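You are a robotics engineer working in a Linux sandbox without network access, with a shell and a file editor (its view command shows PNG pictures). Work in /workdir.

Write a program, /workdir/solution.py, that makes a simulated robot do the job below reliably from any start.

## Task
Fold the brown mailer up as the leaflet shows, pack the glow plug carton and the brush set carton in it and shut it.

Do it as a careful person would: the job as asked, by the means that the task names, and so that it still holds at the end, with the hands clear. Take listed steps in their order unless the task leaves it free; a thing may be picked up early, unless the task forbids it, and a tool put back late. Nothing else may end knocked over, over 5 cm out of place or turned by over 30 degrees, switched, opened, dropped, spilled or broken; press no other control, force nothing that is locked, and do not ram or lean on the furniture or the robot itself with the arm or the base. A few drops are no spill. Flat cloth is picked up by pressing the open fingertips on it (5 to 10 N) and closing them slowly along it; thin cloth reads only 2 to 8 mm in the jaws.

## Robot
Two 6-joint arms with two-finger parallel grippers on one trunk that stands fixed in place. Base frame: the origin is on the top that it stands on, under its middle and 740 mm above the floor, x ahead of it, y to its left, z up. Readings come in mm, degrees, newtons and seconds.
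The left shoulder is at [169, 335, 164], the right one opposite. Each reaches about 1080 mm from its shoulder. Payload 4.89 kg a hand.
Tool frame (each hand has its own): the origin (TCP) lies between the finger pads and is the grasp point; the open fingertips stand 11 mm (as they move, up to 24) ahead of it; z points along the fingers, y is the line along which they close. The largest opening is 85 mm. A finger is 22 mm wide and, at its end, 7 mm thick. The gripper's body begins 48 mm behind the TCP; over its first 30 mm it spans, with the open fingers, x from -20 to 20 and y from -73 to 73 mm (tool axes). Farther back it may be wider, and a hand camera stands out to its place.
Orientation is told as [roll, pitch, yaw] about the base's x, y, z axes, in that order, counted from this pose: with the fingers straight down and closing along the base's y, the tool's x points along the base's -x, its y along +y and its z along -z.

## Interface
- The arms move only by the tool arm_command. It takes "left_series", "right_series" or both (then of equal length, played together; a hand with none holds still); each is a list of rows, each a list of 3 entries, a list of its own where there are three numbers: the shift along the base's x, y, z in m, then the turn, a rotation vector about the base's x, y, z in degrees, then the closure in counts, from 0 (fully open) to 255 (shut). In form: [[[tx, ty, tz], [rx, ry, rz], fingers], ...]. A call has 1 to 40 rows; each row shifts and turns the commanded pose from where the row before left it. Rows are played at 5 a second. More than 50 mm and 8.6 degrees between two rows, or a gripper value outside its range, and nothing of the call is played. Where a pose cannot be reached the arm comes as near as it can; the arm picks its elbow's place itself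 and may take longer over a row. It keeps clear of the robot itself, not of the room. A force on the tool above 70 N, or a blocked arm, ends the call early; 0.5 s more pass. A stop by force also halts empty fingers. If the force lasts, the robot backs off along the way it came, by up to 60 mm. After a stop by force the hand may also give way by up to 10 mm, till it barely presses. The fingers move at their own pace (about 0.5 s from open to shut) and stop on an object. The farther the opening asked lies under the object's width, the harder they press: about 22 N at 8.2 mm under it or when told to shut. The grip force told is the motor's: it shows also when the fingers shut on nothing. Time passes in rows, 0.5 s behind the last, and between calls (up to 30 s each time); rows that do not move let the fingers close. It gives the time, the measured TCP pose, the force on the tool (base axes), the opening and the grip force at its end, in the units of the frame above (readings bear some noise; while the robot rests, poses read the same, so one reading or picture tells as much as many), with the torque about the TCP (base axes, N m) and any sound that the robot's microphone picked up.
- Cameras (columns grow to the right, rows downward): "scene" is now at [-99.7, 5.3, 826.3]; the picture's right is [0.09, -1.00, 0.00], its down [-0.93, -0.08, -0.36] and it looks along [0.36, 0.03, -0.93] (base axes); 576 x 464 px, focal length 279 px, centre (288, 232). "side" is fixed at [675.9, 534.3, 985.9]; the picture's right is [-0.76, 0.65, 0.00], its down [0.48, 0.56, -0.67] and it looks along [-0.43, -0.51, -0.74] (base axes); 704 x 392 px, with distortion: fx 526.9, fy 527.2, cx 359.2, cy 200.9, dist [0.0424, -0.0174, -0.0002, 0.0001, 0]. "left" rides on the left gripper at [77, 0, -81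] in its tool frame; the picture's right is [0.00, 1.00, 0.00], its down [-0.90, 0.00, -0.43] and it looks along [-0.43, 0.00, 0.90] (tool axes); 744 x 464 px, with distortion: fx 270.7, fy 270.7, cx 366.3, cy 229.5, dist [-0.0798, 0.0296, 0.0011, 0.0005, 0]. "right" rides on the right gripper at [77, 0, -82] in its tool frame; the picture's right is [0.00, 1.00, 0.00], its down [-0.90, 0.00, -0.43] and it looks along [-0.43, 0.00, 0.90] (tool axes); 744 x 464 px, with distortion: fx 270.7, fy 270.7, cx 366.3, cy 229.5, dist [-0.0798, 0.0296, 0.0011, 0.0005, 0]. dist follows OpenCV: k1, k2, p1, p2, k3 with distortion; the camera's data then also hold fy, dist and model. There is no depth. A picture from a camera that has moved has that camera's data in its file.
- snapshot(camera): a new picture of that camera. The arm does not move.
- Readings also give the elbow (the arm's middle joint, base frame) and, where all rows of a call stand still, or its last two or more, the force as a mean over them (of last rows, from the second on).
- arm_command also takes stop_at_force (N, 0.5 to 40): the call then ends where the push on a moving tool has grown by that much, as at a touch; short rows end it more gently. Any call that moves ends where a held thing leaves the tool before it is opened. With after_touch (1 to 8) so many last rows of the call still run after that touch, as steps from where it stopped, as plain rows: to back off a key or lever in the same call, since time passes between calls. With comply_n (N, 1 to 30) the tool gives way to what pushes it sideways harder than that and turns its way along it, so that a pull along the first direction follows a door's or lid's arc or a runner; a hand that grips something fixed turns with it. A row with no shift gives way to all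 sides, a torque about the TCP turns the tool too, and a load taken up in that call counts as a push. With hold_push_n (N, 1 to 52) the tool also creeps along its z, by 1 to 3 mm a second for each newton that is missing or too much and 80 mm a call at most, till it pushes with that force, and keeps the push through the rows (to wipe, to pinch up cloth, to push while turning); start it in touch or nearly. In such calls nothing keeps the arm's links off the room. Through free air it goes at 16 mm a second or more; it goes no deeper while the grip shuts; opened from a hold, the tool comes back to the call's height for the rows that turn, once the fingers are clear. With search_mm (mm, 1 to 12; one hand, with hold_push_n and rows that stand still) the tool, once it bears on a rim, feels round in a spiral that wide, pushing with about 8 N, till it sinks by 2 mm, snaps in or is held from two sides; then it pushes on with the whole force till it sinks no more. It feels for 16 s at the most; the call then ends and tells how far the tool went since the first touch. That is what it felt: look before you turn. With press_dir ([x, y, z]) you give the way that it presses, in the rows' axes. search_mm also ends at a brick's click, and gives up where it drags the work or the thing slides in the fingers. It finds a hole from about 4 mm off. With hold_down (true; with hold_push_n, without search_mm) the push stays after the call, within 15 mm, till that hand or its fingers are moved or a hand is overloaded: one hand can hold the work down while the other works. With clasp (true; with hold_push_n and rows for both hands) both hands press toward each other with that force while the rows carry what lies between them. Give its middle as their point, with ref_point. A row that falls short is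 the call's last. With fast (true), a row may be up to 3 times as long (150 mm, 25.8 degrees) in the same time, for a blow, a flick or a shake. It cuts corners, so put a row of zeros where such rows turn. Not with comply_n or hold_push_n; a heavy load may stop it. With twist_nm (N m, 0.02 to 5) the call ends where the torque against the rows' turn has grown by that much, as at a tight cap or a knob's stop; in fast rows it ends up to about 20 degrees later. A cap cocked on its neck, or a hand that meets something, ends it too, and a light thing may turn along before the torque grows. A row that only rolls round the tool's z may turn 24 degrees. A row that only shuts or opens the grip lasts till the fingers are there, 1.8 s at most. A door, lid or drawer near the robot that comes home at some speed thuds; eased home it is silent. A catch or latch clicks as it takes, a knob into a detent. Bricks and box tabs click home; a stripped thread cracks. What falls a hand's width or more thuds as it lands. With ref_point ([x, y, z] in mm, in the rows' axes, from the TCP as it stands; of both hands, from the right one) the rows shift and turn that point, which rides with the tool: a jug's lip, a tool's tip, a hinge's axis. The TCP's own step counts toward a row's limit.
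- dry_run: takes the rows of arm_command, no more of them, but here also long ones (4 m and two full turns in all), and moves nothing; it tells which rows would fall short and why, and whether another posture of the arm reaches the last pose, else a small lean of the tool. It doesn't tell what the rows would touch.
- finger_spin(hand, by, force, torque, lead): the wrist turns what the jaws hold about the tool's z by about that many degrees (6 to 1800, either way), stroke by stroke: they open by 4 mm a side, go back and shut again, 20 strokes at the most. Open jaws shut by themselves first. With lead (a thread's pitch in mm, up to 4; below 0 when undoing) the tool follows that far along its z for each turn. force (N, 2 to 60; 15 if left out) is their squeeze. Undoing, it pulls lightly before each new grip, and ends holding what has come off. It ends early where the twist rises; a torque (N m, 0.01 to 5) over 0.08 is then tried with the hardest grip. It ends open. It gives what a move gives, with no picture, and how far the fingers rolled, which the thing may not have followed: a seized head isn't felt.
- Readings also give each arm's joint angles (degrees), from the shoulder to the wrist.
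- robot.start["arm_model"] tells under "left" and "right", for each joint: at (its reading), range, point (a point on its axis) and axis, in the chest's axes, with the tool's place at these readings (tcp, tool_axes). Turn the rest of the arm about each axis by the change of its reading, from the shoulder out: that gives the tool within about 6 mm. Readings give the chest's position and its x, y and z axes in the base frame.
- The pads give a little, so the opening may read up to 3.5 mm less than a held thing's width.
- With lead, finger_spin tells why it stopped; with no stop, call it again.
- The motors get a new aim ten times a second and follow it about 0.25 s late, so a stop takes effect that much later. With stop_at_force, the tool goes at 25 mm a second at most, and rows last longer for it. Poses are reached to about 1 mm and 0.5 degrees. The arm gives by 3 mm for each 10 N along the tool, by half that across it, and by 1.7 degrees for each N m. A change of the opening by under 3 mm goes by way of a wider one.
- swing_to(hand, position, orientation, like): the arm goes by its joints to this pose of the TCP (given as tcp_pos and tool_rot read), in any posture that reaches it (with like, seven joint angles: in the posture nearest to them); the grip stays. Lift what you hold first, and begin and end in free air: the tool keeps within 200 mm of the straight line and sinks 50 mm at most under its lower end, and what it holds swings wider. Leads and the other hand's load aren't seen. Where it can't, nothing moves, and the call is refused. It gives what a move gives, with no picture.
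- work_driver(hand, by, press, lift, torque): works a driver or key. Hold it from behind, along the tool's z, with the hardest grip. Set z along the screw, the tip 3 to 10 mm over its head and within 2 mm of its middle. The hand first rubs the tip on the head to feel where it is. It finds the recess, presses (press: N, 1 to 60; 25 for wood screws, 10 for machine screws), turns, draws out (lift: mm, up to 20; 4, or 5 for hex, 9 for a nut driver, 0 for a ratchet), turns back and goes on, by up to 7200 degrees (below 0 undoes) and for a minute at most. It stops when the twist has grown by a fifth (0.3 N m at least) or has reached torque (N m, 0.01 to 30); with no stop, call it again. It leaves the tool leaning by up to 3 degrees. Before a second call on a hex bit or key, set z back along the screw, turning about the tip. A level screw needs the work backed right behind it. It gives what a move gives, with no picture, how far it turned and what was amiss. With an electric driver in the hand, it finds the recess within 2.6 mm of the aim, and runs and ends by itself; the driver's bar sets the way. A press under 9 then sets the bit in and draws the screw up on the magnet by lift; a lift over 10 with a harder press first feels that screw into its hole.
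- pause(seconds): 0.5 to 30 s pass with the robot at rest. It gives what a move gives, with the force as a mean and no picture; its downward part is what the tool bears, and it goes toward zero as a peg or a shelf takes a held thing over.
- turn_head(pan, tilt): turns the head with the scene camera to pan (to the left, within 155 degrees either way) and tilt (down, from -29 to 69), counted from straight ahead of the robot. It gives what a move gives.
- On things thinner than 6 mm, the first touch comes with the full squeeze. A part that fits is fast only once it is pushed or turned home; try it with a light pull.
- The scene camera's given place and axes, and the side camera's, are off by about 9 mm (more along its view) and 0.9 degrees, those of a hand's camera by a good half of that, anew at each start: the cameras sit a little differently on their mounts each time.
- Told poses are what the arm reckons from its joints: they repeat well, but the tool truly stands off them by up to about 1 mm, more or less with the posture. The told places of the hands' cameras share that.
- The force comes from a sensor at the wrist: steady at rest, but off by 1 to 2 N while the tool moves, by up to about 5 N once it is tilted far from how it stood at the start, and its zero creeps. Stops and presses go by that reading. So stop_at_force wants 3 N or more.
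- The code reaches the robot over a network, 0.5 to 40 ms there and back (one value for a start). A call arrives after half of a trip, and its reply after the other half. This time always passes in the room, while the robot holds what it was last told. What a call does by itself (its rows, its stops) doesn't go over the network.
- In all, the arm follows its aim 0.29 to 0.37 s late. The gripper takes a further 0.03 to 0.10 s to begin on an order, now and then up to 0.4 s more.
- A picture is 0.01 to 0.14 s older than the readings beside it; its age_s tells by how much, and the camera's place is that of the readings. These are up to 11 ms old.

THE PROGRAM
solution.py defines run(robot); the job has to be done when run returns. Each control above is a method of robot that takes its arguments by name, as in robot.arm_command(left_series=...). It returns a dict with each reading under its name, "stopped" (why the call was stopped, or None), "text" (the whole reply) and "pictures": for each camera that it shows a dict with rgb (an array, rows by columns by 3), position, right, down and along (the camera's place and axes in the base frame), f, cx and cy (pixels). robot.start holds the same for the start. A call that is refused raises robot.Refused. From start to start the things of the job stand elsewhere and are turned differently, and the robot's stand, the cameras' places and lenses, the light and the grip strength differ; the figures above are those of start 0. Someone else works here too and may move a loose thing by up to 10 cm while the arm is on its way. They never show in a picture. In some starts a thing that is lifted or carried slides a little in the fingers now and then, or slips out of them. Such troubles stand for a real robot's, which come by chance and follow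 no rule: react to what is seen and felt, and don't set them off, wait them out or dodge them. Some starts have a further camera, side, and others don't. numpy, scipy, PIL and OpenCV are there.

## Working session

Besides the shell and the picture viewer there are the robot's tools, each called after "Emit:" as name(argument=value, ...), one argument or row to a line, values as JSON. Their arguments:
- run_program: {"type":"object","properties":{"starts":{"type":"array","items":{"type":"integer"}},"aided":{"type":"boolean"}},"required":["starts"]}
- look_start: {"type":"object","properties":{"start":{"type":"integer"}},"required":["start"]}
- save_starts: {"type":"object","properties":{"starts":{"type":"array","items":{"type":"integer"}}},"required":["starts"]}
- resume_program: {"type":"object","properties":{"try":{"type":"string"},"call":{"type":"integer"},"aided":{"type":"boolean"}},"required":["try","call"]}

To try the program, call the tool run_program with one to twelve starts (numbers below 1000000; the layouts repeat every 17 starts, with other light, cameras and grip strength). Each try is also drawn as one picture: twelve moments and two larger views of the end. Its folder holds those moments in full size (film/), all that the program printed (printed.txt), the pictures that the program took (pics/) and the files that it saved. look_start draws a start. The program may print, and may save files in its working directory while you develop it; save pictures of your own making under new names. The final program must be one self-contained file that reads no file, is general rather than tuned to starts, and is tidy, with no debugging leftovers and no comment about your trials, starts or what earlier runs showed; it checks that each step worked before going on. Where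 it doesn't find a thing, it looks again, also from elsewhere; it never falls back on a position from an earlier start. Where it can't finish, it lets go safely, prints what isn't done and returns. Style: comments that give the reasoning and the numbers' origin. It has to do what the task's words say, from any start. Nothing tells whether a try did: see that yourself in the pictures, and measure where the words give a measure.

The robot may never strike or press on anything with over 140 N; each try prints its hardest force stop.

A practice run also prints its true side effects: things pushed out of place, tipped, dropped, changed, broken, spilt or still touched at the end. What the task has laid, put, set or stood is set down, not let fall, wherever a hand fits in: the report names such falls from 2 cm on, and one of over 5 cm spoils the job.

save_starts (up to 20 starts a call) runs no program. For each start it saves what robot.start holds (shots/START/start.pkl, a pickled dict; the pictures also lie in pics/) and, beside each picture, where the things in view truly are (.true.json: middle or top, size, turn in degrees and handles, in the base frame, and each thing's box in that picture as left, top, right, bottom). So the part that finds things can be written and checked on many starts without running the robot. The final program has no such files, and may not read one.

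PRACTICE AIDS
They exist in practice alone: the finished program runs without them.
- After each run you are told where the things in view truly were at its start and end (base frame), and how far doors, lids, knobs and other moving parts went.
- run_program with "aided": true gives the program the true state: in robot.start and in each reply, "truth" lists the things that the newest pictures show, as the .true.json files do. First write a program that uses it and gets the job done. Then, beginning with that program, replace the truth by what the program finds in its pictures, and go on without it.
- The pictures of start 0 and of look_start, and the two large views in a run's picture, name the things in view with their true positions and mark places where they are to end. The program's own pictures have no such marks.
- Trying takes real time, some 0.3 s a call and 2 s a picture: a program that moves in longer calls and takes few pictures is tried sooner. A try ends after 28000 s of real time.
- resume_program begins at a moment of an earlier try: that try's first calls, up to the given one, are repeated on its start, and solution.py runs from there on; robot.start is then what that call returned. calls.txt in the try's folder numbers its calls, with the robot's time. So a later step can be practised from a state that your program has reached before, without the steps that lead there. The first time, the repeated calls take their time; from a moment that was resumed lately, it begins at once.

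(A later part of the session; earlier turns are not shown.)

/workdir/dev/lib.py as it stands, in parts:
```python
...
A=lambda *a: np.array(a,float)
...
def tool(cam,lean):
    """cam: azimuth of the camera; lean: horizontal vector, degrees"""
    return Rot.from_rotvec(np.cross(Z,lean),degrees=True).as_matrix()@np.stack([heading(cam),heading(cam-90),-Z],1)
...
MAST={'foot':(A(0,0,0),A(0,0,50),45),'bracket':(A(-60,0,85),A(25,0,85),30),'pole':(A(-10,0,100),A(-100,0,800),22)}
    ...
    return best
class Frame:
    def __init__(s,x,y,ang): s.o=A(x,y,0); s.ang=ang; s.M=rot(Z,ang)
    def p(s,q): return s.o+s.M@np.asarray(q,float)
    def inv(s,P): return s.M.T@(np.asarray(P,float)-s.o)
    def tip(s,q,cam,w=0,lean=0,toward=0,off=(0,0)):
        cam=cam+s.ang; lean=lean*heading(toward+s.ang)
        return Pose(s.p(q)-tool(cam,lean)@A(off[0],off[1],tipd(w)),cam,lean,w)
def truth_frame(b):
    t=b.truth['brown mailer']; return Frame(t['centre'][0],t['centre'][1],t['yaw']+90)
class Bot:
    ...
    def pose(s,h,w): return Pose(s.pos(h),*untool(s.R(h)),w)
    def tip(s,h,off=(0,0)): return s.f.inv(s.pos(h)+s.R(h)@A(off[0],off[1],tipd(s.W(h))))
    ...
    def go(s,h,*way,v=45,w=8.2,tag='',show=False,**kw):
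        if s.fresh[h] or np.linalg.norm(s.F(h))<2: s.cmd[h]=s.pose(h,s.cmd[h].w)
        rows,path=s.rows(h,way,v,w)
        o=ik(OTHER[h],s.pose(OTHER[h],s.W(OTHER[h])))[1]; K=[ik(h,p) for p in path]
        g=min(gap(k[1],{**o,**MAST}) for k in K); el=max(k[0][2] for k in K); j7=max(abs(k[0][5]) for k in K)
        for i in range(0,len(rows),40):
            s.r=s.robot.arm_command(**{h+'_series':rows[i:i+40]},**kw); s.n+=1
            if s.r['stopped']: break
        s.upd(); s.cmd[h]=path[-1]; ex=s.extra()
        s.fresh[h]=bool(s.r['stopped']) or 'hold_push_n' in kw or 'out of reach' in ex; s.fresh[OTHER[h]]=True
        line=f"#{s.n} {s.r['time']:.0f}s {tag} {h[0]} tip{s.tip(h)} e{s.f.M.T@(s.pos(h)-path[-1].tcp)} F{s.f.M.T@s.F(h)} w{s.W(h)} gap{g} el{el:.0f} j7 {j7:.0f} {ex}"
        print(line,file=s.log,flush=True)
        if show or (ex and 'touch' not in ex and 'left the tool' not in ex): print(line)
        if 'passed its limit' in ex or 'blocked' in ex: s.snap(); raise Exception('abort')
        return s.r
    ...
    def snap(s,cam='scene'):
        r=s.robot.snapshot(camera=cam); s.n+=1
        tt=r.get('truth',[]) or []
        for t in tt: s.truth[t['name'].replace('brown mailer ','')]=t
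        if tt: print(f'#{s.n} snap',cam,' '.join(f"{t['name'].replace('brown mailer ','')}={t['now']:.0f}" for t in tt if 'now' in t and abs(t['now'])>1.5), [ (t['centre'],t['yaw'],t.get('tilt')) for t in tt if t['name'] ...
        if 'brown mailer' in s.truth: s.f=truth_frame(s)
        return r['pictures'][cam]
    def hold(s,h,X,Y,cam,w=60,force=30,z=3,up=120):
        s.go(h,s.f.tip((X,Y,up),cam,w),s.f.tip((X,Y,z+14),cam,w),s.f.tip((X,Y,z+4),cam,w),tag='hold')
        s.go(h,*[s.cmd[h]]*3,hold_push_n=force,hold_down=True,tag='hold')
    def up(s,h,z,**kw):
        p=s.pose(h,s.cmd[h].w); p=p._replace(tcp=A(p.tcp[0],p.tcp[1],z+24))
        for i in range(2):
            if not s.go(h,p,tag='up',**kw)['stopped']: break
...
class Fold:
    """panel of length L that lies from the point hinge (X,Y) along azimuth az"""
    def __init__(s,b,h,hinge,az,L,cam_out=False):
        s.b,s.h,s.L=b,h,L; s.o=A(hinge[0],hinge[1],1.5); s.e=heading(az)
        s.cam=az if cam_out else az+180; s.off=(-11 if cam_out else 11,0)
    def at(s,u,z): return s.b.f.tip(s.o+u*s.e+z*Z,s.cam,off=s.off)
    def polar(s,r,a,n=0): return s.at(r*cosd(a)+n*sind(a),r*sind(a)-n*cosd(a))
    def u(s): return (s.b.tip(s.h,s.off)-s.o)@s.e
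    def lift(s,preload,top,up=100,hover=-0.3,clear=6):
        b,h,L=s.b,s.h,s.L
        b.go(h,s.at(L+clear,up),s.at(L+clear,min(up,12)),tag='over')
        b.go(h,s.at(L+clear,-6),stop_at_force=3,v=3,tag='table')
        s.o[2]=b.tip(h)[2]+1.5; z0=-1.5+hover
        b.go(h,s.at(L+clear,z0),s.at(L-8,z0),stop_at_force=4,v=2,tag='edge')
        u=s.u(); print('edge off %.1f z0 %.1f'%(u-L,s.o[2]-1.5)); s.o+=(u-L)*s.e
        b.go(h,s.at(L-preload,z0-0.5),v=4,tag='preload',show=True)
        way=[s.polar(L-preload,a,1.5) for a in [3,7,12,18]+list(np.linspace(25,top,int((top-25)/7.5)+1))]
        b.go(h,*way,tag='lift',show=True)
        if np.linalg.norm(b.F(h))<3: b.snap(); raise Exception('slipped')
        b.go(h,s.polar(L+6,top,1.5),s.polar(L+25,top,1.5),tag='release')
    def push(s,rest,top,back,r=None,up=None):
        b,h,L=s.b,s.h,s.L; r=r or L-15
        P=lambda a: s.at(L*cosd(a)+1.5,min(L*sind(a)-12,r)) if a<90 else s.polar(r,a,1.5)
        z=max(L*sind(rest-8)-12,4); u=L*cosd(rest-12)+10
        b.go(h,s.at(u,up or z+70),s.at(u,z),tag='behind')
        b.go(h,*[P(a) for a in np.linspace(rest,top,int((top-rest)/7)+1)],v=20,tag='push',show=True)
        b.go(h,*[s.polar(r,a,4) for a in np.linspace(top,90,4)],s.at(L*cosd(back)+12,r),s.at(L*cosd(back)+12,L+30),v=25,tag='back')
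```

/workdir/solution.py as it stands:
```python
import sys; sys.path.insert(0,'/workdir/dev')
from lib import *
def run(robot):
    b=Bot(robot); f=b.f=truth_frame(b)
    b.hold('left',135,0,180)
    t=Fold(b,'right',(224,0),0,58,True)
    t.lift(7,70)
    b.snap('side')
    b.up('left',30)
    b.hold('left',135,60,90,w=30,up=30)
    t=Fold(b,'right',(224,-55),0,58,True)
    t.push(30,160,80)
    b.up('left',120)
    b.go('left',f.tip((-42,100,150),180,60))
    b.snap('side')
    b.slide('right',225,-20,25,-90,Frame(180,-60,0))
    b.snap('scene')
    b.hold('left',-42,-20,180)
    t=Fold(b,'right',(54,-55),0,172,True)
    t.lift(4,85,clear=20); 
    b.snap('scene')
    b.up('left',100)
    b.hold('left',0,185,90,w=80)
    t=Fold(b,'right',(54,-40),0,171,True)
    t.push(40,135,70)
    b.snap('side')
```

Emit:
run_program(
  starts=[12],
  aided=true,
)

```text
start 12: the program crashed; ended at 19 s after 8 calls; force stops 0; side effects: post box lid is still touched; picture: runs/016_start12/film.png
truly, at the start (base frame, mm): brown mailer middle [168.0, 50.0, 2.0], turned -101.0 degrees; glow plug carton middle [295.0, 311.0, 9.0], turned -126.0 degrees; brown mailer inside top [172.0, 50.0, 3.0], turned -101.0 degrees; brush set carton middle [22.0, -226.0, 10.0], turned -38.0 degrees; leaflet middle [571.0, 148.0, 133.0], turned -87.0 degrees; pen pot middle [710.0, 500.0, 49.0], turned -90.0 degrees; brown mailer tuck flap middle [416.0, 2.0, 2.0], turned to -0.0 degrees (shut 90.0, open 0.0); brown mailer lid middle [337.0, 18.0, 2.0], turned to -0.0 degrees (shut 90.0, open 0.0); brown mailer right lid wing middle [317.0, -84.0, 2.0], turned to 0.0 degrees (shut 90.0, open 0.0); brown mailer left lid wing middle [356.0, 119.0, 2.0], turned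 to 0.0 degrees (shut 90.0, open 0.0); brown mailer left inner wall middle [206.0, 241.0, 2.0], turned to 0.0 degrees (shut 90.0, open 0.0); notebook middle [660.0, -320.0, 7.0], turned -102.0 degrees
truly, at the end (base frame, mm): brown mailer middle [169.0, 50.0, 2.0], turned -101.0 degrees; glow plug carton middle [295.0, 311.0, 9.0], turned -126.0 degrees; brown mailer inside top [173.0, 50.0, 3.0], turned -101.0 degrees; brush set carton middle [22.0, -226.0, 10.0], turned -38.0 degrees; brown mailer lid middle [337.0, 18.0, 1.0], turned to 0.1 degrees (shut 90.0, open 0.0); brown mailer back wall middle [254.0, 34.0, 2.0], turned to -0.0 degrees (shut 90.0, open 0.0); brown mailer tuck flap middle [417.0, 2.0, 2.0], turned to 0.0 degrees (shut 90.0, open 0.0); brown mailer right lid wing middle [317.0, -84.0, 2.0], turned to 0.2 degrees (shut 90.0, open 0.0); brown mailer left lid wing middle [357.0, 119.0, 2.0], turned to 0.2 degrees (shut 90.0, open 0.0); brown mailer right back ear middle [231.0, -75.0, 2.0], turned to 0.1 degrees (shut 90.0, open 0.0); brown mailer left back ear middle [273.0, 143.0, 2.0], turned to 0.2 degrees (shut 90.0, open 0.0); brown mailer right outer wall middle [145.0, -71.0, 2.0], turned to -0.0 degrees (shut 90.0, open 0.0); brown mailer left outer wall middle [192.0, 172.0, 2.0], turned to 0.0 degrees (shut 90.0, open 0.0); brown mailer right wall top middle [138.0, -106.0, 2.0], turned to -0.0 degrees (shut 90.0, open 0.0); brown mailer left wall top middle [199.0, 207.0, 2.0], turned to -0.0 degrees (shut 90.0, open 0.0); leaflet middle [574.0, 148.0, 133.0], turned -86.0 degrees
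truly, parts that move: brown mailer tuck flap turns from 90 (shut) to 0 (open) degrees: -0 at the start, -0 to -0 on the way, 0 at the end; brown mailer lid turns from 90 (shut) to 0 (open) degrees: -0 at the start, -0 to 0.1 on the way, 0.1 at the end; brown mailer right lid wing turns from 90 (shut) to 0 (open) degrees: 0 at the start, 0 to 0.2 on the way, 0.2 at the end; brown mailer left lid wing turns from 90 (shut) to 0 (open) degrees: 0 at the start, 0 to 0.2 on the way, 0.2 at the end; brown mailer left inner wall turns from 90 (shut) to 0 (open) degrees: 0 at the start, 0 to 0 on the way, 0 at the end; brown mailer back wall turns from 90 (shut) to 0 (open) degrees: -0 at the start, -0 to -0 on the way, -0 at the end; brown mailer left back ear turns from 90 (shut) to 0 (open) degrees: 0 at the start, 0 to 0.2 on the way, 0.2 at the end; brown mailer right back ear turns from 90 (shut) to 0 (open) degrees: 0 at the start, 0 to 0.1 on the way, 0.1 at the end
edge off -7.8 z0 5.6
#6 16s preload r tip[278.    0.2   4.9] e[-0.2  0.   0.1] F[ 0.3 -0.4 -0.3] w0.0 gap(15, 'w2-w3') el111 j7 135 
#7 19s lift r tip[246.    0.1  54.8] e[-0.1  0.1  0.3] F[ 0.2 -0.6 -0.1] w0.0 gap(6, 'w2-w3') el112 j7 135 
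#8 snap scene  [([169.0, 50.0, 2.0], -101.0, 0)]
Traceback (most recent call last):
  File "solution.py", line 7, in run
    t.lift(7,70)
    ~~~~~~^^^^^^
  File "/workdir/dev/lib.py", line 137, in lift
    if np.linalg.norm(b.F(h))<3: b.snap(); raise Exception('slipped')
                                           ^^^^^^^^^^^^^^^^^^^^^^^^^^
Exception: slipped
```

```bash
cd /workdir; cut -c1-230 runs/016_start12/log.txt
```

```text
#1 4s hold l tip[134.7   0.3   7.9] e[-0.4  0.3  0.8] F[0.2 0.  1.1] w60.4 gap(126, 'w3-cam') el128 j7 31 
#2 6s hold l tip[135.1  -0.8   3. ] e[ 0.1 -0.9 -4.9] F[-5.7  1.3 24.3] w63.6 gap(152, 'cam-bracket') el128 j7 31 
#3 11s over r tip[297.7  -0.6  14. ] e[-1.1 -0.5  0.5] F[ 0.1 -0.5  0.6] w0.0 gap(27, 'w2-w3') el109 j7 137 
#4 13s table r tip[298.9   0.7   5.6] e[-0.2  0.7 10.1] F[ 0.1 -0.4 -0.4] w0.0 gap(26, 'w2-w2') el110 j7 137 stopped in row 6 (right hand): touch
#5 15s edge r tip[285.2  -0.5   5.6] e[ 0.3 -0.6  0.3] F[ 0.1 -0.3  0. ] w0.0 gap(19, 'w2-w3') el111 j7 137 
#6 16s preload r tip[278.    0.2   4.9] e[-0.2  0.   0.1] F[ 0.3 -0.4 -0.3] w0.0 gap(15, 'w2-w3') el111 j7 135 
#7 19s lift r tip[246.    0.1  54.8] e[-0.1  0.1  0.3] F[ 0.2 -0.6 -0.1] w0.0 gap(6, 'w2-w3') el112 j7 135 
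```

```bash
cd /workdir; python3 - <<'E'
s=open('dev/lib.py').read()
s=s.replace("class Frame:","""def leaflet_caps(t):
    f=Frame(t['centre'][0],t['centre'][1],t['yaw']+90)
    return {'leaflet%d'%i:(f.p((-96+193*k,-205,265*k)),f.p((-96+193*k,205,265*k)),5) for i,k in enumerate(np.linspace(0,1,12))}
class Frame:""")
s=s.replace("{**o,**MAST}","{**o,**MAST,**(leaflet_caps(s.truth['leaflet']) if 'leaflet' in s.truth else {})}")
s=s.replace("for k in K); el","for k in K[::-3]); el")
s=s.replace("""    def hold(s,h,X,Y,cam,w=60,force=30,z=3,up=120):
        s.go(h,s.f.tip((X,Y,up),cam,w),s.f.tip((X,Y,z+14),cam,w),s.f.tip((X,Y,z+4),cam,w),tag='hold')
        s.go(h,*[s.cmd[h]]*3,hold_push_n=force,hold_down=True,tag='hold')""","""    def hold(s,h,X,Y,cam,w=60,force=30,z=3,up=120,lean=0,toward=0):
        s.go(h,*[s.f.tip((X,Y,k),cam,w,lean,toward) for k in (up,z+14,z+4)],tag='hold')
        s.go(h,*[s.pose(h,w)]*3,hold_push_n=force,hold_down=True,press_dir=[0,0,-1],tag='hold')""")
open('dev/lib.py','w').write(s)
s=open('solution.py').read()
s=s.replace("b.hold('left',135,0,180)","b.hold('left',140,0,180,lean=12,toward=180)").replace("(224,0),0,58,True)","(224,0),0,58)").replace("(224,-55),0,58,True)","(224,-55),0,58,True)")
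s=s.replace("t.push(30,160,80)","t.cam=-90; t.off=(0,7); t.push(30,160,80)")
s=s.replace("Frame(180,-60,0)","Frame(165,-60,0)")
open('solution.py','w').write(s)
import sys; sys.path.insert(0,'dev')
from lib import *
print(tool(-90,A(0,0,0)))
E
```

```text
[[ 0. -1.  0.]
 [-1. -0.  0.]
 [ 0.  0. -1.]]
```

```bash
cd /workdir; python3 - <<'E'
s=open('solution.py').read()
s=s.replace("t=Fold(b,'right',(54,-55),0,172,True)","t=Fold(b,'right',(54,-55),0,172); t.cam=-135; t.off=(11,7)")
s=s.replace("t=Fold(b,'right',(54,-40),0,171,True)","t=Fold(b,'right',(54,-40),0,171); t.cam=-135; t.off=(11,7)")
open('solution.py','w').write(s)
E
cat solution.py
```

```text
import sys; sys.path.insert(0,'/workdir/dev')
from lib import *
def run(robot):
    b=Bot(robot); f=b.f=truth_frame(b)
    b.hold('left',140,0,180,lean=12,toward=180)
    t=Fold(b,'right',(224,0),0,58)
    t.lift(7,70)
    b.snap('side')
    b.up('left',30)
    b.hold('left',135,60,90,w=30,up=30)
    t=Fold(b,'right',(224,-55),0,58,True)
    t.cam=-90; t.off=(0,7); t.push(30,160,80)
    b.up('left',120)
    b.go('left',f.tip((-42,100,150),180,60))
    b.snap('side')
    b.slide('right',225,-20,25,-90,Frame(165,-60,0))
    b.snap('scene')
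    b.hold('left',-42,-20,180)
    t=Fold(b,'right',(54,-55),0,172); t.cam=-135; t.off=(11,7)
    t.lift(4,85,clear=20); 
    b.snap('scene')
    b.up('left',100)
    b.hold('left',0,185,90,w=80)
    t=Fold(b,'right',(54,-40),0,171); t.cam=-135; t.off=(11,7)
    t.push(40,135,70)
    b.snap('side')
```

Emit:
run_program(
  starts=[12],
  aided=true,
)

```text
start 12: the program crashed; ended at 64 s after 35 calls; force stops 0; side effects: post box is still touched; picture: runs/017_start12/film.png
truly, at the start (base frame, mm): brown mailer middle [168.0, 50.0, 2.0], turned -101.0 degrees; glow plug carton middle [295.0, 311.0, 9.0], turned -126.0 degrees; brown mailer inside top [172.0, 50.0, 3.0], turned -101.0 degrees; brush set carton middle [22.0, -226.0, 10.0], turned -38.0 degrees; leaflet middle [571.0, 148.0, 133.0], turned -87.0 degrees; pen pot middle [710.0, 500.0, 49.0], turned -90.0 degrees; brown mailer tuck flap middle [416.0, 2.0, 2.0], turned to -0.0 degrees (shut 90.0, open 0.0); brown mailer lid middle [337.0, 18.0, 2.0], turned to -0.0 degrees (shut 90.0, open 0.0); brown mailer right lid wing middle [317.0, -84.0, 2.0], turned to 0.0 degrees (shut 90.0, open 0.0); brown mailer left lid wing middle [356.0, 119.0, 2.0], turned to 0.0 degrees (shut 90.0, open 0.0); brown mailer left inner wall middle [206.0, 241.0, 2.0], turned to 0.0 degrees (shut 90.0, open 0.0); notebook middle [660.0, -320.0, 7.0], turned -102.0 degrees
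truly, at the end (base frame, mm): brown mailer middle [167.0, -60.0, 2.0], turned -90.0 degrees; glow plug carton middle [295.0, 311.0, 9.0], turned -126.0 degrees; brown mailer inside top [171.0, -60.0, 3.0], turned -90.0 degrees; brush set carton middle [22.0, -226.0, 10.0], turned -38.0 degrees; brown mailer front wall middle [80.0, -60.0, 2.0], turned to 0.0 degrees (shut 90.0, open 0.0); brown mailer right front ear middle [81.0, -171.0, 2.0], turned to 0.2 degrees (shut 90.0, open 0.0); brown mailer right outer wall middle [166.0, -184.0, 2.0], turned to 0.0 degrees (shut 90.0, open 0.0); brown mailer back wall middle [253.0, -60.0, 2.0], turned to 0.0 degrees (shut 90.0, open 0.0); brown mailer left front ear middle [82.0, 52.0, 2.0], turned to 0.3 degrees (shut 90.0, open 0.0); brown mailer right wall top middle [166.0, -219.0, 2.0], turned to 0.0 degrees (shut 90.0, open 0.0); brown mailer left outer wall middle [167.0, 63.0, 2.0], turned to 0.3 degrees (shut 90.0, open 0.0); brown mailer right back ear middle [251.0, -172.0, 2.0], turned to 0.2 degrees (shut 90.0, open 0.0); brown mailer right inner wall middle [166.0, -255.0, 2.0], turned to 0.0 degrees (shut 90.0, open 0.0); brown mailer left back ear middle [252.0, 51.0, 2.0], turned to 0.4 degrees (shut 90.0, open 0.0); brown mailer left wall top middle [167.0, 99.0, 2.0], turned to 0.0 degrees (shut 90.0, open 0.0); brown mailer lid middle [338.0, -61.0, 2.0], turned to -0.0 degrees (shut 90.0, open 0.0)
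truly, parts that move: brown mailer tuck flap turns from 90 (shut) to 0 (open) degrees: -0 at the start, -0 to 157.1 on the way, 92.4 at the end; brown mailer lid turns from 90 (shut) to 0 (open) degrees: -0 at the start, -0 to 0.2 on the way, -0 at the end; brown mailer right lid wing turns from 90 (shut) to 0 (open) degrees: 0 at the start, 0 to 0.2 on the way, 0.2 at the end; brown mailer left lid wing turns from 90 (shut) to 0 (open) degrees: 0 at the start, 0 to 0.4 on the way, 0.4 at the end; brown mailer left inner wall turns from 90 (shut) to 0 (open) degrees: 0 at the start, 0 to 0 on the way, 0 at the end; brown mailer back wall turns from 90 (shut) to 0 (open) degrees: -0 at the start, -0.1 to -0 on the way, 0 at the end; brown mailer left back ear turns from 90 (shut) to 0 (open) degrees: 0 at the start, 0 to 0.4 on the way, 0.4 at the end; brown mailer right back ear turns from 90 (shut) to 0 (open) degrees: 0 at the start, 0 to 0.2 on the way, 0.2 at the end
edge off 0.8 z0 0.9
#6 13s preload r tip[293.1  -0.4   0.9] e[ 5.9 -0.4  0.8] F[18.8 -0.5  1.6] w0.0 gap(18, 'f2-leaflet0') el111 j7 44 
#7 16s lift r tip[256.    0.1  50.3] e[1.4 0.2 0.5] F[ 3.9 -1.2  2.3] w0.0 gap(8, 'cam-w3') el111 j7 47 
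#9 snap side tuck flap=32 [([168.0, 51.0, 2.0], -101.0, 0)]
#15 32s push r tip[191.4 -55.1  18.6] e[ 0.2 -0.   1. ] F[1.  0.3 3.1] w0.0 gap(42, 'f2-leaflet0') el125 j7 50 
#20 snap side tuck flap=81 [([168.0, 51.0, 2.0], -101.0, 0)]
#23 44s pinch r tip[225.5 -19.8  25.6] e[ 0.4  0.1 -0.2] F[-0.1 -0.4  0.7] w2.8 gap(87, 'knuckle-leaflet2') el118 j7 42 
#24 46s slide r tip[242.9 -86.2  25.6] e[-0.1  0.1  0.2] F[-0.2  0.7  0.5] w3.2 gap(86, 'knuckle-leaflet2') el125 j7 61 
#27 snap scene tuck flap=81 [([166.0, -60.0, 2.0], -90.0, 0)]
edge off 10.8 z0 15.6
#33 60s preload r tip[246.  -52.3  16.5] e[ 0.5 -0.2  1.7] F[ 0.6 -0.6  8. ] w0.0 gap(76, 'f1-leaflet0') el127 j7 21 
#34 64s lift r tip[ 93.5 -52.4 183.3] e[-0.2 -0.2 -1. ] F[ 0.2 -0.3  0.2] w0.0 gap(44, 'knuckle-w3') el126 j7 20 
#35 snap scene  [([167.0, -60.0, 2.0], -90.0, 0)]
Traceback (most recent call last):
  File "solution.py", line 20, in run
    t.lift(4,85,clear=20);
    ~~~~~~^^^^^^^^^^^^^^^
  File "/workdir/dev/lib.py", line 140, in lift
    if np.linalg.norm(b.F(h))<3: b.snap(); raise Exception('slipped')
                                           ^^^^^^^^^^^^^^^^^^^^^^^^^^
Exception: slipped
```

```bash
cd /workdir; python3 - <<'E'
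s=open('dev/lib.py').read()
s=s.replace("s.cam=az if cam_out else az+180;","s.az=az; s.lean=0; s.cam=az if cam_out else az+180;")
s=s.replace("s.cam,off=s.off)","s.cam,0,s.lean,s.az,off=s.off)")
s=s.replace("b.go(h,s.at(L+clear,up),s.at(L+clear,min(up,12)),tag='over')","b.go(h,s.at(L+clear,up),s.at(L+clear,low),tag='over')").replace("hover=-0.3,clear=6)","hover=-0.3,clear=6,low=12)")
s=s.replace("stop_at_force=3,v=3,tag='table'","stop_at_force=3,v=4,tag='table'")
open('dev/lib.py','w').write(s)
E
cat > solution.py <<'E'
import sys; sys.path.insert(0,'/workdir/dev')
from lib import *
def run(robot):
    b=Bot(robot); f=b.f=truth_frame(b)
    b.hold('left',-42,-10,180,w=80)
    t=Fold(b,'right',(54,-55),0,172); t.lean=15
    t.lift(4,80,clear=14,low=40); 
    b.snap('scene')
    b.up('left',100)
    b.hold('left',0,185,90,w=80)
    t=Fold(b,'right',(54,-40),0,171); t.cam=-90; t.off=(0,7)
    t.push(38,135,70)
    b.snap('side')
E
```

```text
(no output)
```

Emit:
resume_program(
  try="017_start12",
  call=27,
  aided=true,
)

```text
start 12: the program crashed; ended at 66 s after 8 calls; force stops 0; side effects: post box is still touched; picture: runs/018_start12/film.png
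truly, at the start (base frame, mm): brown mailer middle [168.0, 50.0, 2.0], turned -101.0 degrees; glow plug carton middle [295.0, 311.0, 9.0], turned -126.0 degrees; brown mailer inside top [172.0, 50.0, 3.0], turned -101.0 degrees; brush set carton middle [22.0, -226.0, 10.0], turned -38.0 degrees; leaflet middle [571.0, 148.0, 133.0], turned -87.0 degrees; pen pot middle [710.0, 500.0, 49.0], turned -90.0 degrees; brown mailer tuck flap middle [416.0, 2.0, 2.0], turned to -0.0 degrees (shut 90.0, open 0.0); brown mailer lid middle [337.0, 18.0, 2.0], turned to -0.0 degrees (shut 90.0, open 0.0); brown mailer right lid wing middle [317.0, -84.0, 2.0], turned to 0.0 degrees (shut 90.0, open 0.0); brown mailer left lid wing middle [356.0, 119.0, 2.0], turned to 0.0 degrees (shut 90.0, open 0.0); brown mailer left inner wall middle [206.0, 241.0, 2.0], turned to 0.0 degrees (shut 90.0, open 0.0); notebook middle [660.0, -320.0, 7.0], turned -102.0 degrees
truly, at the end (base frame, mm): brown mailer middle [167.0, -60.0, 2.0], turned -90.0 degrees; glow plug carton middle [295.0, 311.0, 9.0], turned -126.0 degrees; brown mailer inside top [171.0, -60.0, 3.0], turned -90.0 degrees; brush set carton middle [22.0, -226.0, 10.0], turned -38.0 degrees; brown mailer front wall middle [80.0, -60.0, 2.0], turned to 0.1 degrees (shut 90.0, open 0.0); brown mailer right front ear middle [81.0, -171.0, 2.0], turned to 0.2 degrees (shut 90.0, open 0.0); brown mailer right outer wall middle [166.0, -184.0, 2.0], turned to 0.0 degrees (shut 90.0, open 0.0); brown mailer back wall middle [253.0, -60.0, 2.0], turned to -0.0 degrees (shut 90.0, open 0.0); brown mailer left front ear middle [82.0, 51.0, 2.0], turned to 0.3 degrees (shut 90.0, open 0.0); brown mailer left outer wall middle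 [167.0, 63.0, 2.0], turned to 0.3 degrees (shut 90.0, open 0.0); brown mailer right wall top middle [166.0, -220.0, 2.0], turned to 0.0 degrees (shut 90.0, open 0.0); brown mailer right back ear middle [251.0, -172.0, 2.0], turned to 0.2 degrees (shut 90.0, open 0.0); brown mailer left wall top middle [167.0, 99.0, 2.0], turned to 0.0 degrees (shut 90.0, open 0.0); brown mailer left back ear middle [252.0, 51.0, 2.0], turned to 0.4 degrees (shut 90.0, open 0.0); brown mailer right inner wall middle [166.0, -255.0, 2.0], turned to 0.0 degrees (shut 90.0, open 0.0); brown mailer right lid wing middle [338.0, -164.0, 2.0], turned to 0.2 degrees (shut 90.0, open 0.0)
truly, parts that move: brown mailer tuck flap turns from 90 (shut) to 0 (open) degrees: -0 at the start, -0 to 157.1 on the way, 80.6 at the end; brown mailer lid turns from 90 (shut) to 0 (open) degrees: -0 at the start, -0 to 0.2 on the way, 0 at the end; brown mailer right lid wing turns from 90 (shut) to 0 (open) degrees: 0 at the start, 0 to 0.2 on the way, 0.2 at the end; brown mailer left lid wing turns from 90 (shut) to 0 (open) degrees: 0 at the start, 0 to 0.4 on the way, 0.4 at the end; brown mailer left inner wall turns from 90 (shut) to 0 (open) degrees: 0 at the start, 0 to 0 on the way, 0 at the end; brown mailer back wall turns from 90 (shut) to 0 (open) degrees: -0 at the start, -0.1 to -0 on the way, -0 at the end; brown mailer left back ear turns from 90 (shut) to 0 (open) degrees: 0 at the start, 0 to 0.4 on the way, 0.4 at the end; brown mailer right back ear turns from 90 (shut) to 0 (open) degrees: 0 at the start, 0 to 0.2 on the way, 0.2 at the end
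edge off 13.9 z0 3.7
#6 62s preload r tip[249.1 -54.3   3.4] e[2.3 0.6 3.5] F[ 5.5 -0.2  9.4] w0.0 gap(119, 'upper-w3') el118 j7 20 
#7 66s lift r tip[109.4 -55.4 167.3] e[ 0.2 -0.5 -0.2] F[ 0.2 -0.3  0. ] w0.0 gap(53, 'cam-w3') el120 j7 27 
#8 snap scene tuck flap=81 [([167.0, -60.0, 2.0], -90.0, 0)]
Traceback (most recent call last):
  File "solution.py", line 7, in run
    t.lift(4,80,clear=14,low=40);
    ~~~~~~^^^^^^^^^^^^^^^^^^^^^^
  File "/workdir/dev/lib.py", line 140, in lift
    if np.linalg.norm(b.F(h))<3: b.snap(); raise Exception('slipped')
                                           ^^^^^^^^^^^^^^^^^^^^^^^^^^
Exception: slipped
```

```bash
cd /workdir; python3 - <<'E'
s=open('dev/lib.py').read()
s=s.replace("""        way=[s.polar(L-preload,a,1.5) for a in [3,7,12,18]+list(np.linspace(25,top,int((top-25)/7.5)+1))]""","""        way=[]
        for a in [3,7,12,18]+list(np.linspace(25,top,int((top-25)/7.5)+1)):
            s.lean=tilt*a/top; way.append(s.polar(L-preload,a,1.5))""").replace("low=12)","low=12,tilt=0)")
open('dev/lib.py','w').write(s)
s=open('solution.py').read()
s=s.replace("; t.lean=15","").replace("t.lift(4,80,clear=14,low=40)","t.lift(4,80,clear=24,low=20,tilt=15)")
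open('solution.py','w').write(s)
E
```

```text
(no output)
```

Emit:
resume_program(
  try="017_start12",
  call=27,
  aided=true,
)

```text
start 12: the program crashed; ended at 67 s after 8 calls; force stops 0; side effects: post box is still touched; post box lid is still touched; post box flap is still touched; picture: runs/019_start12/film.png
truly, at the start (base frame, mm): brown mailer middle [168.0, 50.0, 2.0], turned -101.0 degrees; glow plug carton middle [295.0, 311.0, 9.0], turned -126.0 degrees; brown mailer inside top [172.0, 50.0, 3.0], turned -101.0 degrees; brush set carton middle [22.0, -226.0, 10.0], turned -38.0 degrees; leaflet middle [571.0, 148.0, 133.0], turned -87.0 degrees; pen pot middle [710.0, 500.0, 49.0], turned -90.0 degrees; brown mailer tuck flap middle [416.0, 2.0, 2.0], turned to -0.0 degrees (shut 90.0, open 0.0); brown mailer lid middle [337.0, 18.0, 2.0], turned to -0.0 degrees (shut 90.0, open 0.0); brown mailer right lid wing middle [317.0, -84.0, 2.0], turned to 0.0 degrees (shut 90.0, open 0.0); brown mailer left lid wing middle [356.0, 119.0, 2.0], turned to 0.0 degrees (shut 90.0, open 0.0); brown mailer left inner wall middle [206.0, 241.0, 2.0], turned to 0.0 degrees (shut 90.0, open 0.0); notebook middle [660.0, -320.0, 7.0], turned -102.0 degrees
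truly, at the end (base frame, mm): brown mailer middle [167.0, -60.0, 2.0], turned -90.0 degrees; glow plug carton middle [295.0, 311.0, 9.0], turned -126.0 degrees; brown mailer inside top [171.0, -60.0, 3.0], turned -90.0 degrees; brush set carton middle [22.0, -226.0, 10.0], turned -38.0 degrees; brown mailer front wall middle [80.0, -60.0, 2.0], turned to 0.1 degrees (shut 90.0, open 0.0); brown mailer tuck flap middle [225.0, -60.0, 175.0], turned to 81.6 degrees (shut 90.0, open 0.0); brown mailer right lid wing middle [246.0, -164.0, 115.0], turned to 0.2 degrees (shut 90.0, open 0.0); brown mailer lid middle [247.0, -61.0, 115.0], turned to 11.4 degrees (shut 90.0, open 0.0); brown mailer back wall middle [231.0, -60.0, 33.0], turned to 71.8 degrees (shut 90.0, open 0.0); brown mailer right front ear middle [81.0, -171.0, 2.0], turned to 0.2 degrees (shut 90.0, open 0.0); brown mailer right outer wall middle [166.0, -184.0, 2.0], turned to 0.0 degrees (shut 90.0, open 0.0); brown mailer left front ear middle [82.0, 51.0, 2.0], turned to 0.3 degrees (shut 90.0, open 0.0); brown mailer left outer wall middle [167.0, 63.0, 2.0], turned to 0.3 degrees (shut 90.0, open 0.0); brown mailer right back ear middle [230.0, -172.0, 31.0], turned to 0.2 degrees (shut 90.0, open 0.0); brown mailer right wall top middle [166.0, -220.0, 2.0], turned to 0.0 degrees (shut 90.0, open 0.0); brown mailer left back ear middle [231.0, 51.0, 31.0], turned to 0.4 degrees (shut 90.0, open 0.0)
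truly, parts that move: brown mailer tuck flap turns from 90 (shut) to 0 (open) degrees: -0 at the start, -0 to 93.8 on the way, 81.6 at the end; brown mailer lid turns from 90 (shut) to 0 (open) degrees: -0 at the start, -0 to 11.4 on the way, 11.4 at the end; brown mailer right lid wing turns from 90 (shut) to 0 (open) degrees: 0 at the start, 0 to 0.2 on the way, 0.2 at the end; brown mailer left lid wing turns from 90 (shut) to 0 (open) degrees: 0 at the start, 0 to 0.4 on the way, 0.4 at the end; brown mailer left inner wall turns from 90 (shut) to 0 (open) degrees: 0 at the start, 0 to 0 on the way, 0 at the end; brown mailer left wall top turns from 90 (shut) to 0 (open) degrees: 0 at the start, 0 to 0 on the way, 0 at the end; brown mailer left outer wall turns from 90 (shut) to 0 (open) degrees: 0.3 at the start, 0.3 to 0.3 on the way, 0.3 at the end; brown mailer back wall turns from 90 (shut) to 0 (open) degrees: -0 at the start, -0 to 71.8 on the way, 71.8 at the end
edge off 1.9 z0 0.9
#6 64s preload r tip[236.3 -55.2   0.7] e[ 1.3 -0.2  0.6] F[3.9 0.1 1.9] w0.0 gap(111, 'w2-w3') el129 j7 25 
#7 67s lift r tip[ 97.3 -54.7 164.7] e[0.  0.3 0.1] F[ 1.8 -0.1  1.7] w0.0 gap(41, 'cam-w3') el128 j7 28 
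#8 snap scene tuck flap=82 lid=11 back wall=72 [([167.0, -60.0, 2.0], -90.0, 0)]
Traceback (most recent call last):
  File "solution.py", line 7, in run
    t.lift(4,80,clear=24,low=20,tilt=15);
    ~~~~~~^^^^^^^^^^^^^^^^^^^^^^^^^^^^^^
  File "/workdir/dev/lib.py", line 142, in lift
    if np.linalg.norm(b.F(h))<3: b.snap(); raise Exception('slipped')
                                           ^^^^^^^^^^^^^^^^^^^^^^^^^^
Exception: slipped
```

```bash
cd /workdir; sed -i 's/if np.linalg.norm(b.F(h))<3: b.snap/if np.linalg.norm(b.F(h))<1: b.snap/' dev/lib.py
cat > solution.py <<'E'
import sys; sys.path.insert(0,'/workdir/dev')
from lib import *
def run(robot):
    b=Bot(robot); f=b.f=truth_frame(b)
    t=Fold(b,'right',(54,-55),0,172); t.lean=15
    b.go('right',*[t.polar(172,a,3) for a in (70,55,40,30)],t.polar(200,30))
    b.snap('scene')
    b.up('left',100)
    b.hold('left',0,185,90,w=80)
    t=Fold(b,'right',(54,-40),0,171); t.cam=-90; t.off=(0,7)
    t.push(35,138,70)
    b.snap('side')
    b.up('left',220)
    b.snap('scene')
    # push the blank forward by the foot of the back wall
    b.go('right',f.tip((150,-200,230),-90),f.tip((-20,-200,230),180,70),f.tip((-20,0,230),180,70),f.tip((-10,0,10),180,70))
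    b.go('right',f.tip((43+90,0,10),180,70),v=15,show=True)
    b.go('right',f.tip((90,0,10),180,70),f.tip((70,0,200),180,70))
    b.snap('side')
    b.snap('scene')
E
```

```text
(no output)
```

Emit:
resume_program(
  try="019_start12",
  call=8,
  aided=true,
)

```text
start 12: the program crashed; ended at 26 s after 8 calls; force stops 0; side effects: none; picture: runs/020_start12/film.png
truly, at the start (base frame, mm): brown mailer middle [168.0, 50.0, 2.0], turned -101.0 degrees; glow plug carton middle [295.0, 311.0, 9.0], turned -126.0 degrees; brown mailer inside top [172.0, 50.0, 3.0], turned -101.0 degrees; brush set carton middle [22.0, -226.0, 10.0], turned -38.0 degrees; leaflet middle [571.0, 148.0, 133.0], turned -87.0 degrees; pen pot middle [710.0, 500.0, 49.0], turned -90.0 degrees; brown mailer tuck flap middle [416.0, 2.0, 2.0], turned to -0.0 degrees (shut 90.0, open 0.0); brown mailer lid middle [337.0, 18.0, 2.0], turned to -0.0 degrees (shut 90.0, open 0.0); brown mailer right lid wing middle [317.0, -84.0, 2.0], turned to 0.0 degrees (shut 90.0, open 0.0); brown mailer left lid wing middle [356.0, 119.0, 2.0], turned to 0.0 degrees (shut 90.0, open 0.0); brown mailer left inner wall middle [206.0, 241.0, 2.0], turned to 0.0 degrees (shut 90.0, open 0.0); notebook middle [660.0, -320.0, 7.0], turned -102.0 degrees
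truly, at the end (base frame, mm): brown mailer middle [167.0, 49.0, 2.0], turned -101.0 degrees; glow plug carton middle [295.0, 311.0, 9.0], turned -126.0 degrees; brown mailer inside top [171.0, 48.0, 3.0], turned -101.0 degrees; brush set carton middle [22.0, -226.0, 10.0], turned -38.0 degrees; brown mailer left inner wall middle [205.0, 240.0, 2.0], turned to -0.0 degrees (shut 90.0, open 0.0); brown mailer left wall top middle [198.0, 205.0, 2.0], turned to -0.0 degrees (shut 90.0, open 0.0); brown mailer left outer wall middle [191.0, 170.0, 2.0], turned to 0.0 degrees (shut 90.0, open 0.0); brown mailer left front ear middle [105.0, 175.0, 2.0], turned to 0.0 degrees (shut 90.0, open 0.0); brown mailer left back ear middle [272.0, 142.0, 2.0], turned to 0.2 degrees (shut 90.0, open 0.0); brown mailer tuck flap middle [411.0, 1.0, 17.0], turned to 32.1 degrees (shut 90.0, open 0.0); brown mailer lid middle [336.0, 16.0, 2.0], turned to 0.0 degrees (shut 90.0, open 0.0); brown mailer right lid wing middle [316.0, -86.0, 2.0], turned to 0.2 degrees (shut 90.0, open 0.0); brown mailer back wall middle [252.0, 32.0, 2.0], turned to -0.0 degrees (shut 90.0, open 0.0); brown mailer left lid wing middle [356.0, 117.0, 2.0], turned to 0.3 degrees (shut 90.0, open 0.0); brown mailer right back ear middle [229.0, -77.0, 2.0], turned to 0.2 degrees (shut 90.0, open 0.0); brown mailer front wall middle [83.0, 66.0, 2.0], turned to 0.0 degrees (shut 90.0, open 0.0)
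truly, parts that move: brown mailer tuck flap turns from 90 (shut) to 0 (open) degrees: -0 at the start, -0 to 69.5 on the way, 32.1 at the end; brown mailer lid turns from 90 (shut) to 0 (open) degrees: -0 at the start, -0 to 0.1 on the way, 0 at the end; brown mailer right lid wing turns from 90 (shut) to 0 (open) degrees: 0 at the start, 0 to 0.2 on the way, 0.2 at the end; brown mailer left lid wing turns from 90 (shut) to 0 (open) degrees: 0 at the start, 0 to 0.3 on the way, 0.3 at the end; brown mailer left inner wall turns from 90 (shut) to 0 (open) degrees: 0 at the start, 0 to 0 on the way, -0 at the end; brown mailer back wall turns from 90 (shut) to 0 (open) degrees: -0 at the start, -0.1 to -0 on the way, -0 at the end; brown mailer left back ear turns from 90 (shut) to 0 (open) degrees: 0 at the start, 0 to 0.2 on the way, 0.2 at the end; brown mailer right back ear turns from 90 (shut) to 0 (open) degrees: 0 at the start, 0 to 0.2 on the way, 0.2 at the end
#1 18s  r tip[208.1 -23.8 112.3] e[-33.2  31.3  14.3] F[ 0.1 -0.3 -0.7] w0.0 gap(-15, 'cam-w3') el113 j7 46 right hand out of reach, approached as far as the arm can: row 2 (row 2: the arm would meet the other arm; short by 14.0 mm and 1.0 degrees)
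#2 snap scene tuck flap=32 [([168.0, 51.0, 2.0], -101.0, 0)]
#4 20s up l tip[140.5  -0.8   5.6] e[  0.3   0.4 -95.3] F[-1.  -0.4  4.3] w0.0 gap(-28, 'w3-cam') el132 j7 34 left hand out of reach, approached as far as the arm can: row 1 (row 1: the arm would meet the other arm; short by 32.0 mm and 0.0 degrees)
#5 24s hold l tip[  0.3 185.3  31.8] e[ 0.3  0.3 24.9] F[ 0.5 -0.5  1.2] w79.6 gap(0, 'w3-cam') el161 j7 83 left hand out of reach, approached as far as the arm can: row 15 (row 15: the arm would meet the robot's body; short by 16.0 mm and 0.0 degrees)
#6 25s hold l tip[  0.3 185.4  30.1] e[-0.   0.1 -1.7] F[-0.2 -0.4  0.5] w79.6 gap(183, 'w3-cam') el159 j7 83 left hand out of reach, approached as far as the arm can: row 1 (row 1: the arm would meet the robot's body; short by 0.0 mm and 0.0 degrees)
#7 26s behind r tip[208.  -23.7 112.2] e[-17.7  16.4  44.9] F[ 0.1 -0.4 -0.4] w0.0 gap(110, 'f1-leaflet0') el118 j7 44 stopped in row 2 (left hand): the arm was blocked (arm near the robot's body)
#8 snap scene tuck flap=32 [([167.0, 49.0, 2.0], -101.0, 0)]
Traceback (most recent call last):
  File "solution.py", line 11, in run
    t.push(35,138,70)
    ~~~~~~^^^^^^^^^^^
  File "/workdir/dev/lib.py", line 148, in push
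    b.go(h,s.at(u,up or z+70),s.at(u,z),tag='behind')
    ~~~~^^^^^^^^^^^^^^^^^^^^^^^^^^^^^^^^^^^^^^^^^^^^^
  File "/workdir/dev/lib.py", line 94, in go
    if 'passed its limit' in ex or 'blocked' in ex: s.snap(); raise Exception('abort')
                                                              ^^^^^^^^^^^^^^^^^^^^^^^^
Exception: abort
```

```bash
cd /workdir; tail -3 runs/019_start12/calls.txt
```

```text
33 63.8 s arm_command
34 66.9 s arm_command
35 66.9 s snapshot
```

Emit:
resume_program(
  try="019_start12",
  call=35,
  aided=true,
)

```text
start 12: the program ran to its end; ended at 103 s after 18 calls; force stops 0; side effects: none; picture: runs/021_start12/film.png
truly, at the start (base frame, mm): brown mailer middle [168.0, 50.0, 2.0], turned -101.0 degrees; glow plug carton middle [295.0, 311.0, 9.0], turned -126.0 degrees; brown mailer inside top [172.0, 50.0, 3.0], turned -101.0 degrees; brush set carton middle [22.0, -226.0, 10.0], turned -38.0 degrees; leaflet middle [571.0, 148.0, 133.0], turned -87.0 degrees; pen pot middle [710.0, 500.0, 49.0], turned -90.0 degrees; brown mailer tuck flap middle [416.0, 2.0, 2.0], turned to -0.0 degrees (shut 90.0, open 0.0); brown mailer lid middle [337.0, 18.0, 2.0], turned to -0.0 degrees (shut 90.0, open 0.0); brown mailer right lid wing middle [317.0, -84.0, 2.0], turned to 0.0 degrees (shut 90.0, open 0.0); brown mailer left lid wing middle [356.0, 119.0, 2.0], turned to 0.0 degrees (shut 90.0, open 0.0); brown mailer left inner wall middle [206.0, 241.0, 2.0], turned to 0.0 degrees (shut 90.0, open 0.0); notebook middle [660.0, -320.0, 7.0], turned -102.0 degrees
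truly, at the end (base frame, mm): brown mailer middle [256.0, -68.0, 2.0], turned -65.0 degrees; glow plug carton middle [295.0, 311.0, 9.0], turned -126.0 degrees; brown mailer inside top [259.0, -66.0, 3.0], turned -65.0 degrees; brush set carton middle [22.0, -226.0, 10.0], turned -38.0 degrees; brown mailer tuck flap middle [394.0, -2.0, 147.0], turned to 80.9 degrees (shut 90.0, open 0.0); brown mailer lid middle [378.0, -10.0, 87.0], turned to 0.2 degrees (shut 90.0, open 0.0); brown mailer back wall middle [325.0, -35.0, 25.0], turned to 46.3 degrees (shut 90.0, open 0.0); brown mailer left lid wing middle [334.0, 84.0, 86.0], turned to -2.4 degrees (shut 90.0, open 0.0); brown mailer front wall middle [178.0, -105.0, 2.0], turned to -0.0 degrees (shut 90.0, open 0.0); brown mailer right lid wing middle [422.0, -103.0, 87.0], turned to 0.2 degrees (shut 90.0, open 0.0); brown mailer left back ear middle [276.0, 65.0, 24.0], turned to 0.4 degrees (shut 90.0, open 0.0); brown mailer left outer wall middle [203.0, 44.0, 2.0], turned to 0.6 degrees (shut 90.0, open 0.0); brown mailer left inner wall middle [172.0, 108.0, 2.0], turned to 0.7 degrees (shut 90.0, open 0.0); brown mailer left front ear middle [131.0, -4.0, 2.0], turned to 0.0 degrees (shut 90.0, open 0.0); brown mailer right back ear middle [372.0, -136.0, 24.0], turned to -0.4 degrees (shut 90.0, open 0.0); brown mailer left wall top middle [187.0, 76.0, 2.0], turned to -0.7 degrees (shut 90.0, open 0.0)
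truly, parts that move: brown mailer tuck flap turns from 90 (shut) to 0 (open) degrees: -0 at the start, -0 to 93.8 on the way, 80.9 at the end; brown mailer lid turns from 90 (shut) to 0 (open) degrees: -0 at the start, -0 to 11.4 on the way, 0.2 at the end; brown mailer right lid wing turns from 90 (shut) to 0 (open) degrees: 0 at the start, 0 to 0.2 on the way, 0.2 at the end; brown mailer left lid wing turns from 90 (shut) to 0 (open) degrees: 0 at the start, -3.4 to 2.1 on the way, -2.4 at the end; brown mailer left inner wall turns from 90 (shut) to 0 (open) degrees: 0 at the start, 0 to 1.1 on the way, 0.7 at the end; brown mailer left wall top turns from 90 (shut) to 0 (open) degrees: 0 at the start, -0.9 to 0 on the way, -0.7 at the end; brown mailer left outer wall turns from 90 (shut) to 0 (open) degrees: 0.3 at the start, -1.3 to 0.9 on the way, 0.6 at the end; brown mailer back wall turns from 90 (shut) to 0 (open) degrees: -0 at the start, -0 to 133 on the way, 46.3 at the end
#2 snap scene tuck flap=81 back wall=29 [([167.0, -60.0, 2.0], -90.0, 0)]
#8 87s push r tip[-53.8 -40.6 106.6] e[ 0.  -0.6 -0.4] F[1.  0.1 0.7] w0.0 gap(94, 'knuckle-pole') el139 j7 62 
#10 snap side left lid wing=2 back wall=124 lid=5 tuck flap=81 [([166.0, -61.0, 2.0], -91.0, 0)]
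#13 snap scene tuck flap=81 left lid wing=-2 back wall=64 [([115.0, -69.0, 2.0], -62.0, 0)]
#15 101s  r tip[166.9 -78.5  11.5] e[-0.7  0.5  1.2] F[-1.4  0.3  0.9] w70.8 gap(41, 'cam-bracket') el141 j7 52 
#17 snap side tuck flap=81 back wall=46 left lid wing=-2 [([256.0, -68.0, 2.0], -65.0, 0)]
#18 snap scene tuck flap=81 back wall=46 left lid wing=-2 [([256.0, -68.0, 2.0], -65.0, 0)]
```

```bash
cd /workdir; ls runs/021_start12/pics; sed -n 4,14p runs/021_start12/log.txt | cut -c1-200; tail -19 runs/021_start12/calls.txt | tr '\n' ';'; python3 -c "
from PIL import Image
import glob
f=sorted(glob.glob('runs/021_start12/pics/*_side.png'))
print(f)
im=Image.open(f[-2]).crop((230,100,500,300)).resize((945,700),Image.BICUBIC).point(lambda v:min(255,v*2.5)); im.save('pics/t.png')"
```

```text
047_scene.json
047_scene.png
049_scene.json
049_scene.png
060_side.json
060_side.png
064_scene.json
064_scene.png
069_side.json
069_side.png
070_scene.json
070_scene.png
#5 75s hold l tip[ -0.8 184.6   8.2] e[-0.7 -0.5  1. ] F[-0.3  0.1  1. ] w80.4 gap(44, 'cam-pole') el151 j7 57 
#6 77s hold l tip[ -0.1 184.6   2.9] e[ 0.7  0.1 -6.7] F[-1.1  5.8 26.7] w84.0 gap(103, 'knuckle-bracket') el150 j7 45 
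#7 80s behind r tip[227.9 -39.7  67.5] e[-0.5  0.3  0.3] F[ 0.1 -0.3  0.5] w0.0 gap(198, 'shoulder-foot') el124 j7 63 
#8 87s push r tip[-53.8 -40.6 106.6] e[ 0.  -0.6 -0.4] F[1.  0.1 0.7] w0.0 gap(94, 'knuckle-pole') el139 j7 62 
#9 90s back r tip[131.  -39.7 202.9] e[-0.4  0.3  0.4] F[-0.2 -0.3 -0.3] w0.0 gap(123, 'knuckle-pole') el139 j7 56 
#11 91s up l tip[ -2.1 184.8  17. ] e[  -0.2   -0.2 -214.6] F[ 0.6 -0.5  0.8] w80.0 gap(121, 'f1-bracket') el148 j7 46 stopped in row 3 (left hand): the held thing left the tool
#12 93s up l tip[ -2.6 185.5 230.2] e[-0.7  0.5 -1.4] F[-0.5 -0.2  0.5] w80.0 gap(119, 'f1-bracket') el146 j7 46 
#14 99s  r tip[ 40.4 -11.2  12.1] e[-0.9  0.6  1.8] F[-0.2  0.8  3. ] w70.8 gap(30, 'cam-bracket') el142 j7 84 
#15 101s  r tip[166.9 -78.5  11.5] e[-0.7  0.5  1.2] F[-1.4  0.3  0.9] w70.8 gap(41, 'cam-bracket') el141 j7 52 
#16 103s  r tip[111.5 -49.4 199.4] e[-0.5 -0.1 -0.8] F[-0.6 -0.5 -0.1] w70.4 gap(98, 'knuckle-knuckle') el136 j7 44 
35 66.9 s snapshot;36 68.6 s arm_command;37 68.7 s snapshot;38 69.7 s arm_command;39 70.8 s arm_command;40 74.6 s arm_command;41 76.6 s arm_command;42 80.1 s arm_command;43 86.9 s arm_command;44 90.0 s arm_command;45 90.1 s snapshot;46 91.1 s arm_command;47 92.8 s arm_command;48 92.8 s snapshot;49 98.6 s arm_command;50 101.3 s arm_command;51 103.3 s arm_command;52 103.3 s snapshot;53 103.3 s snapshot;['runs/021_start12/pics/060_side.png', 'runs/021_start12/pics/069_side.png']
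```

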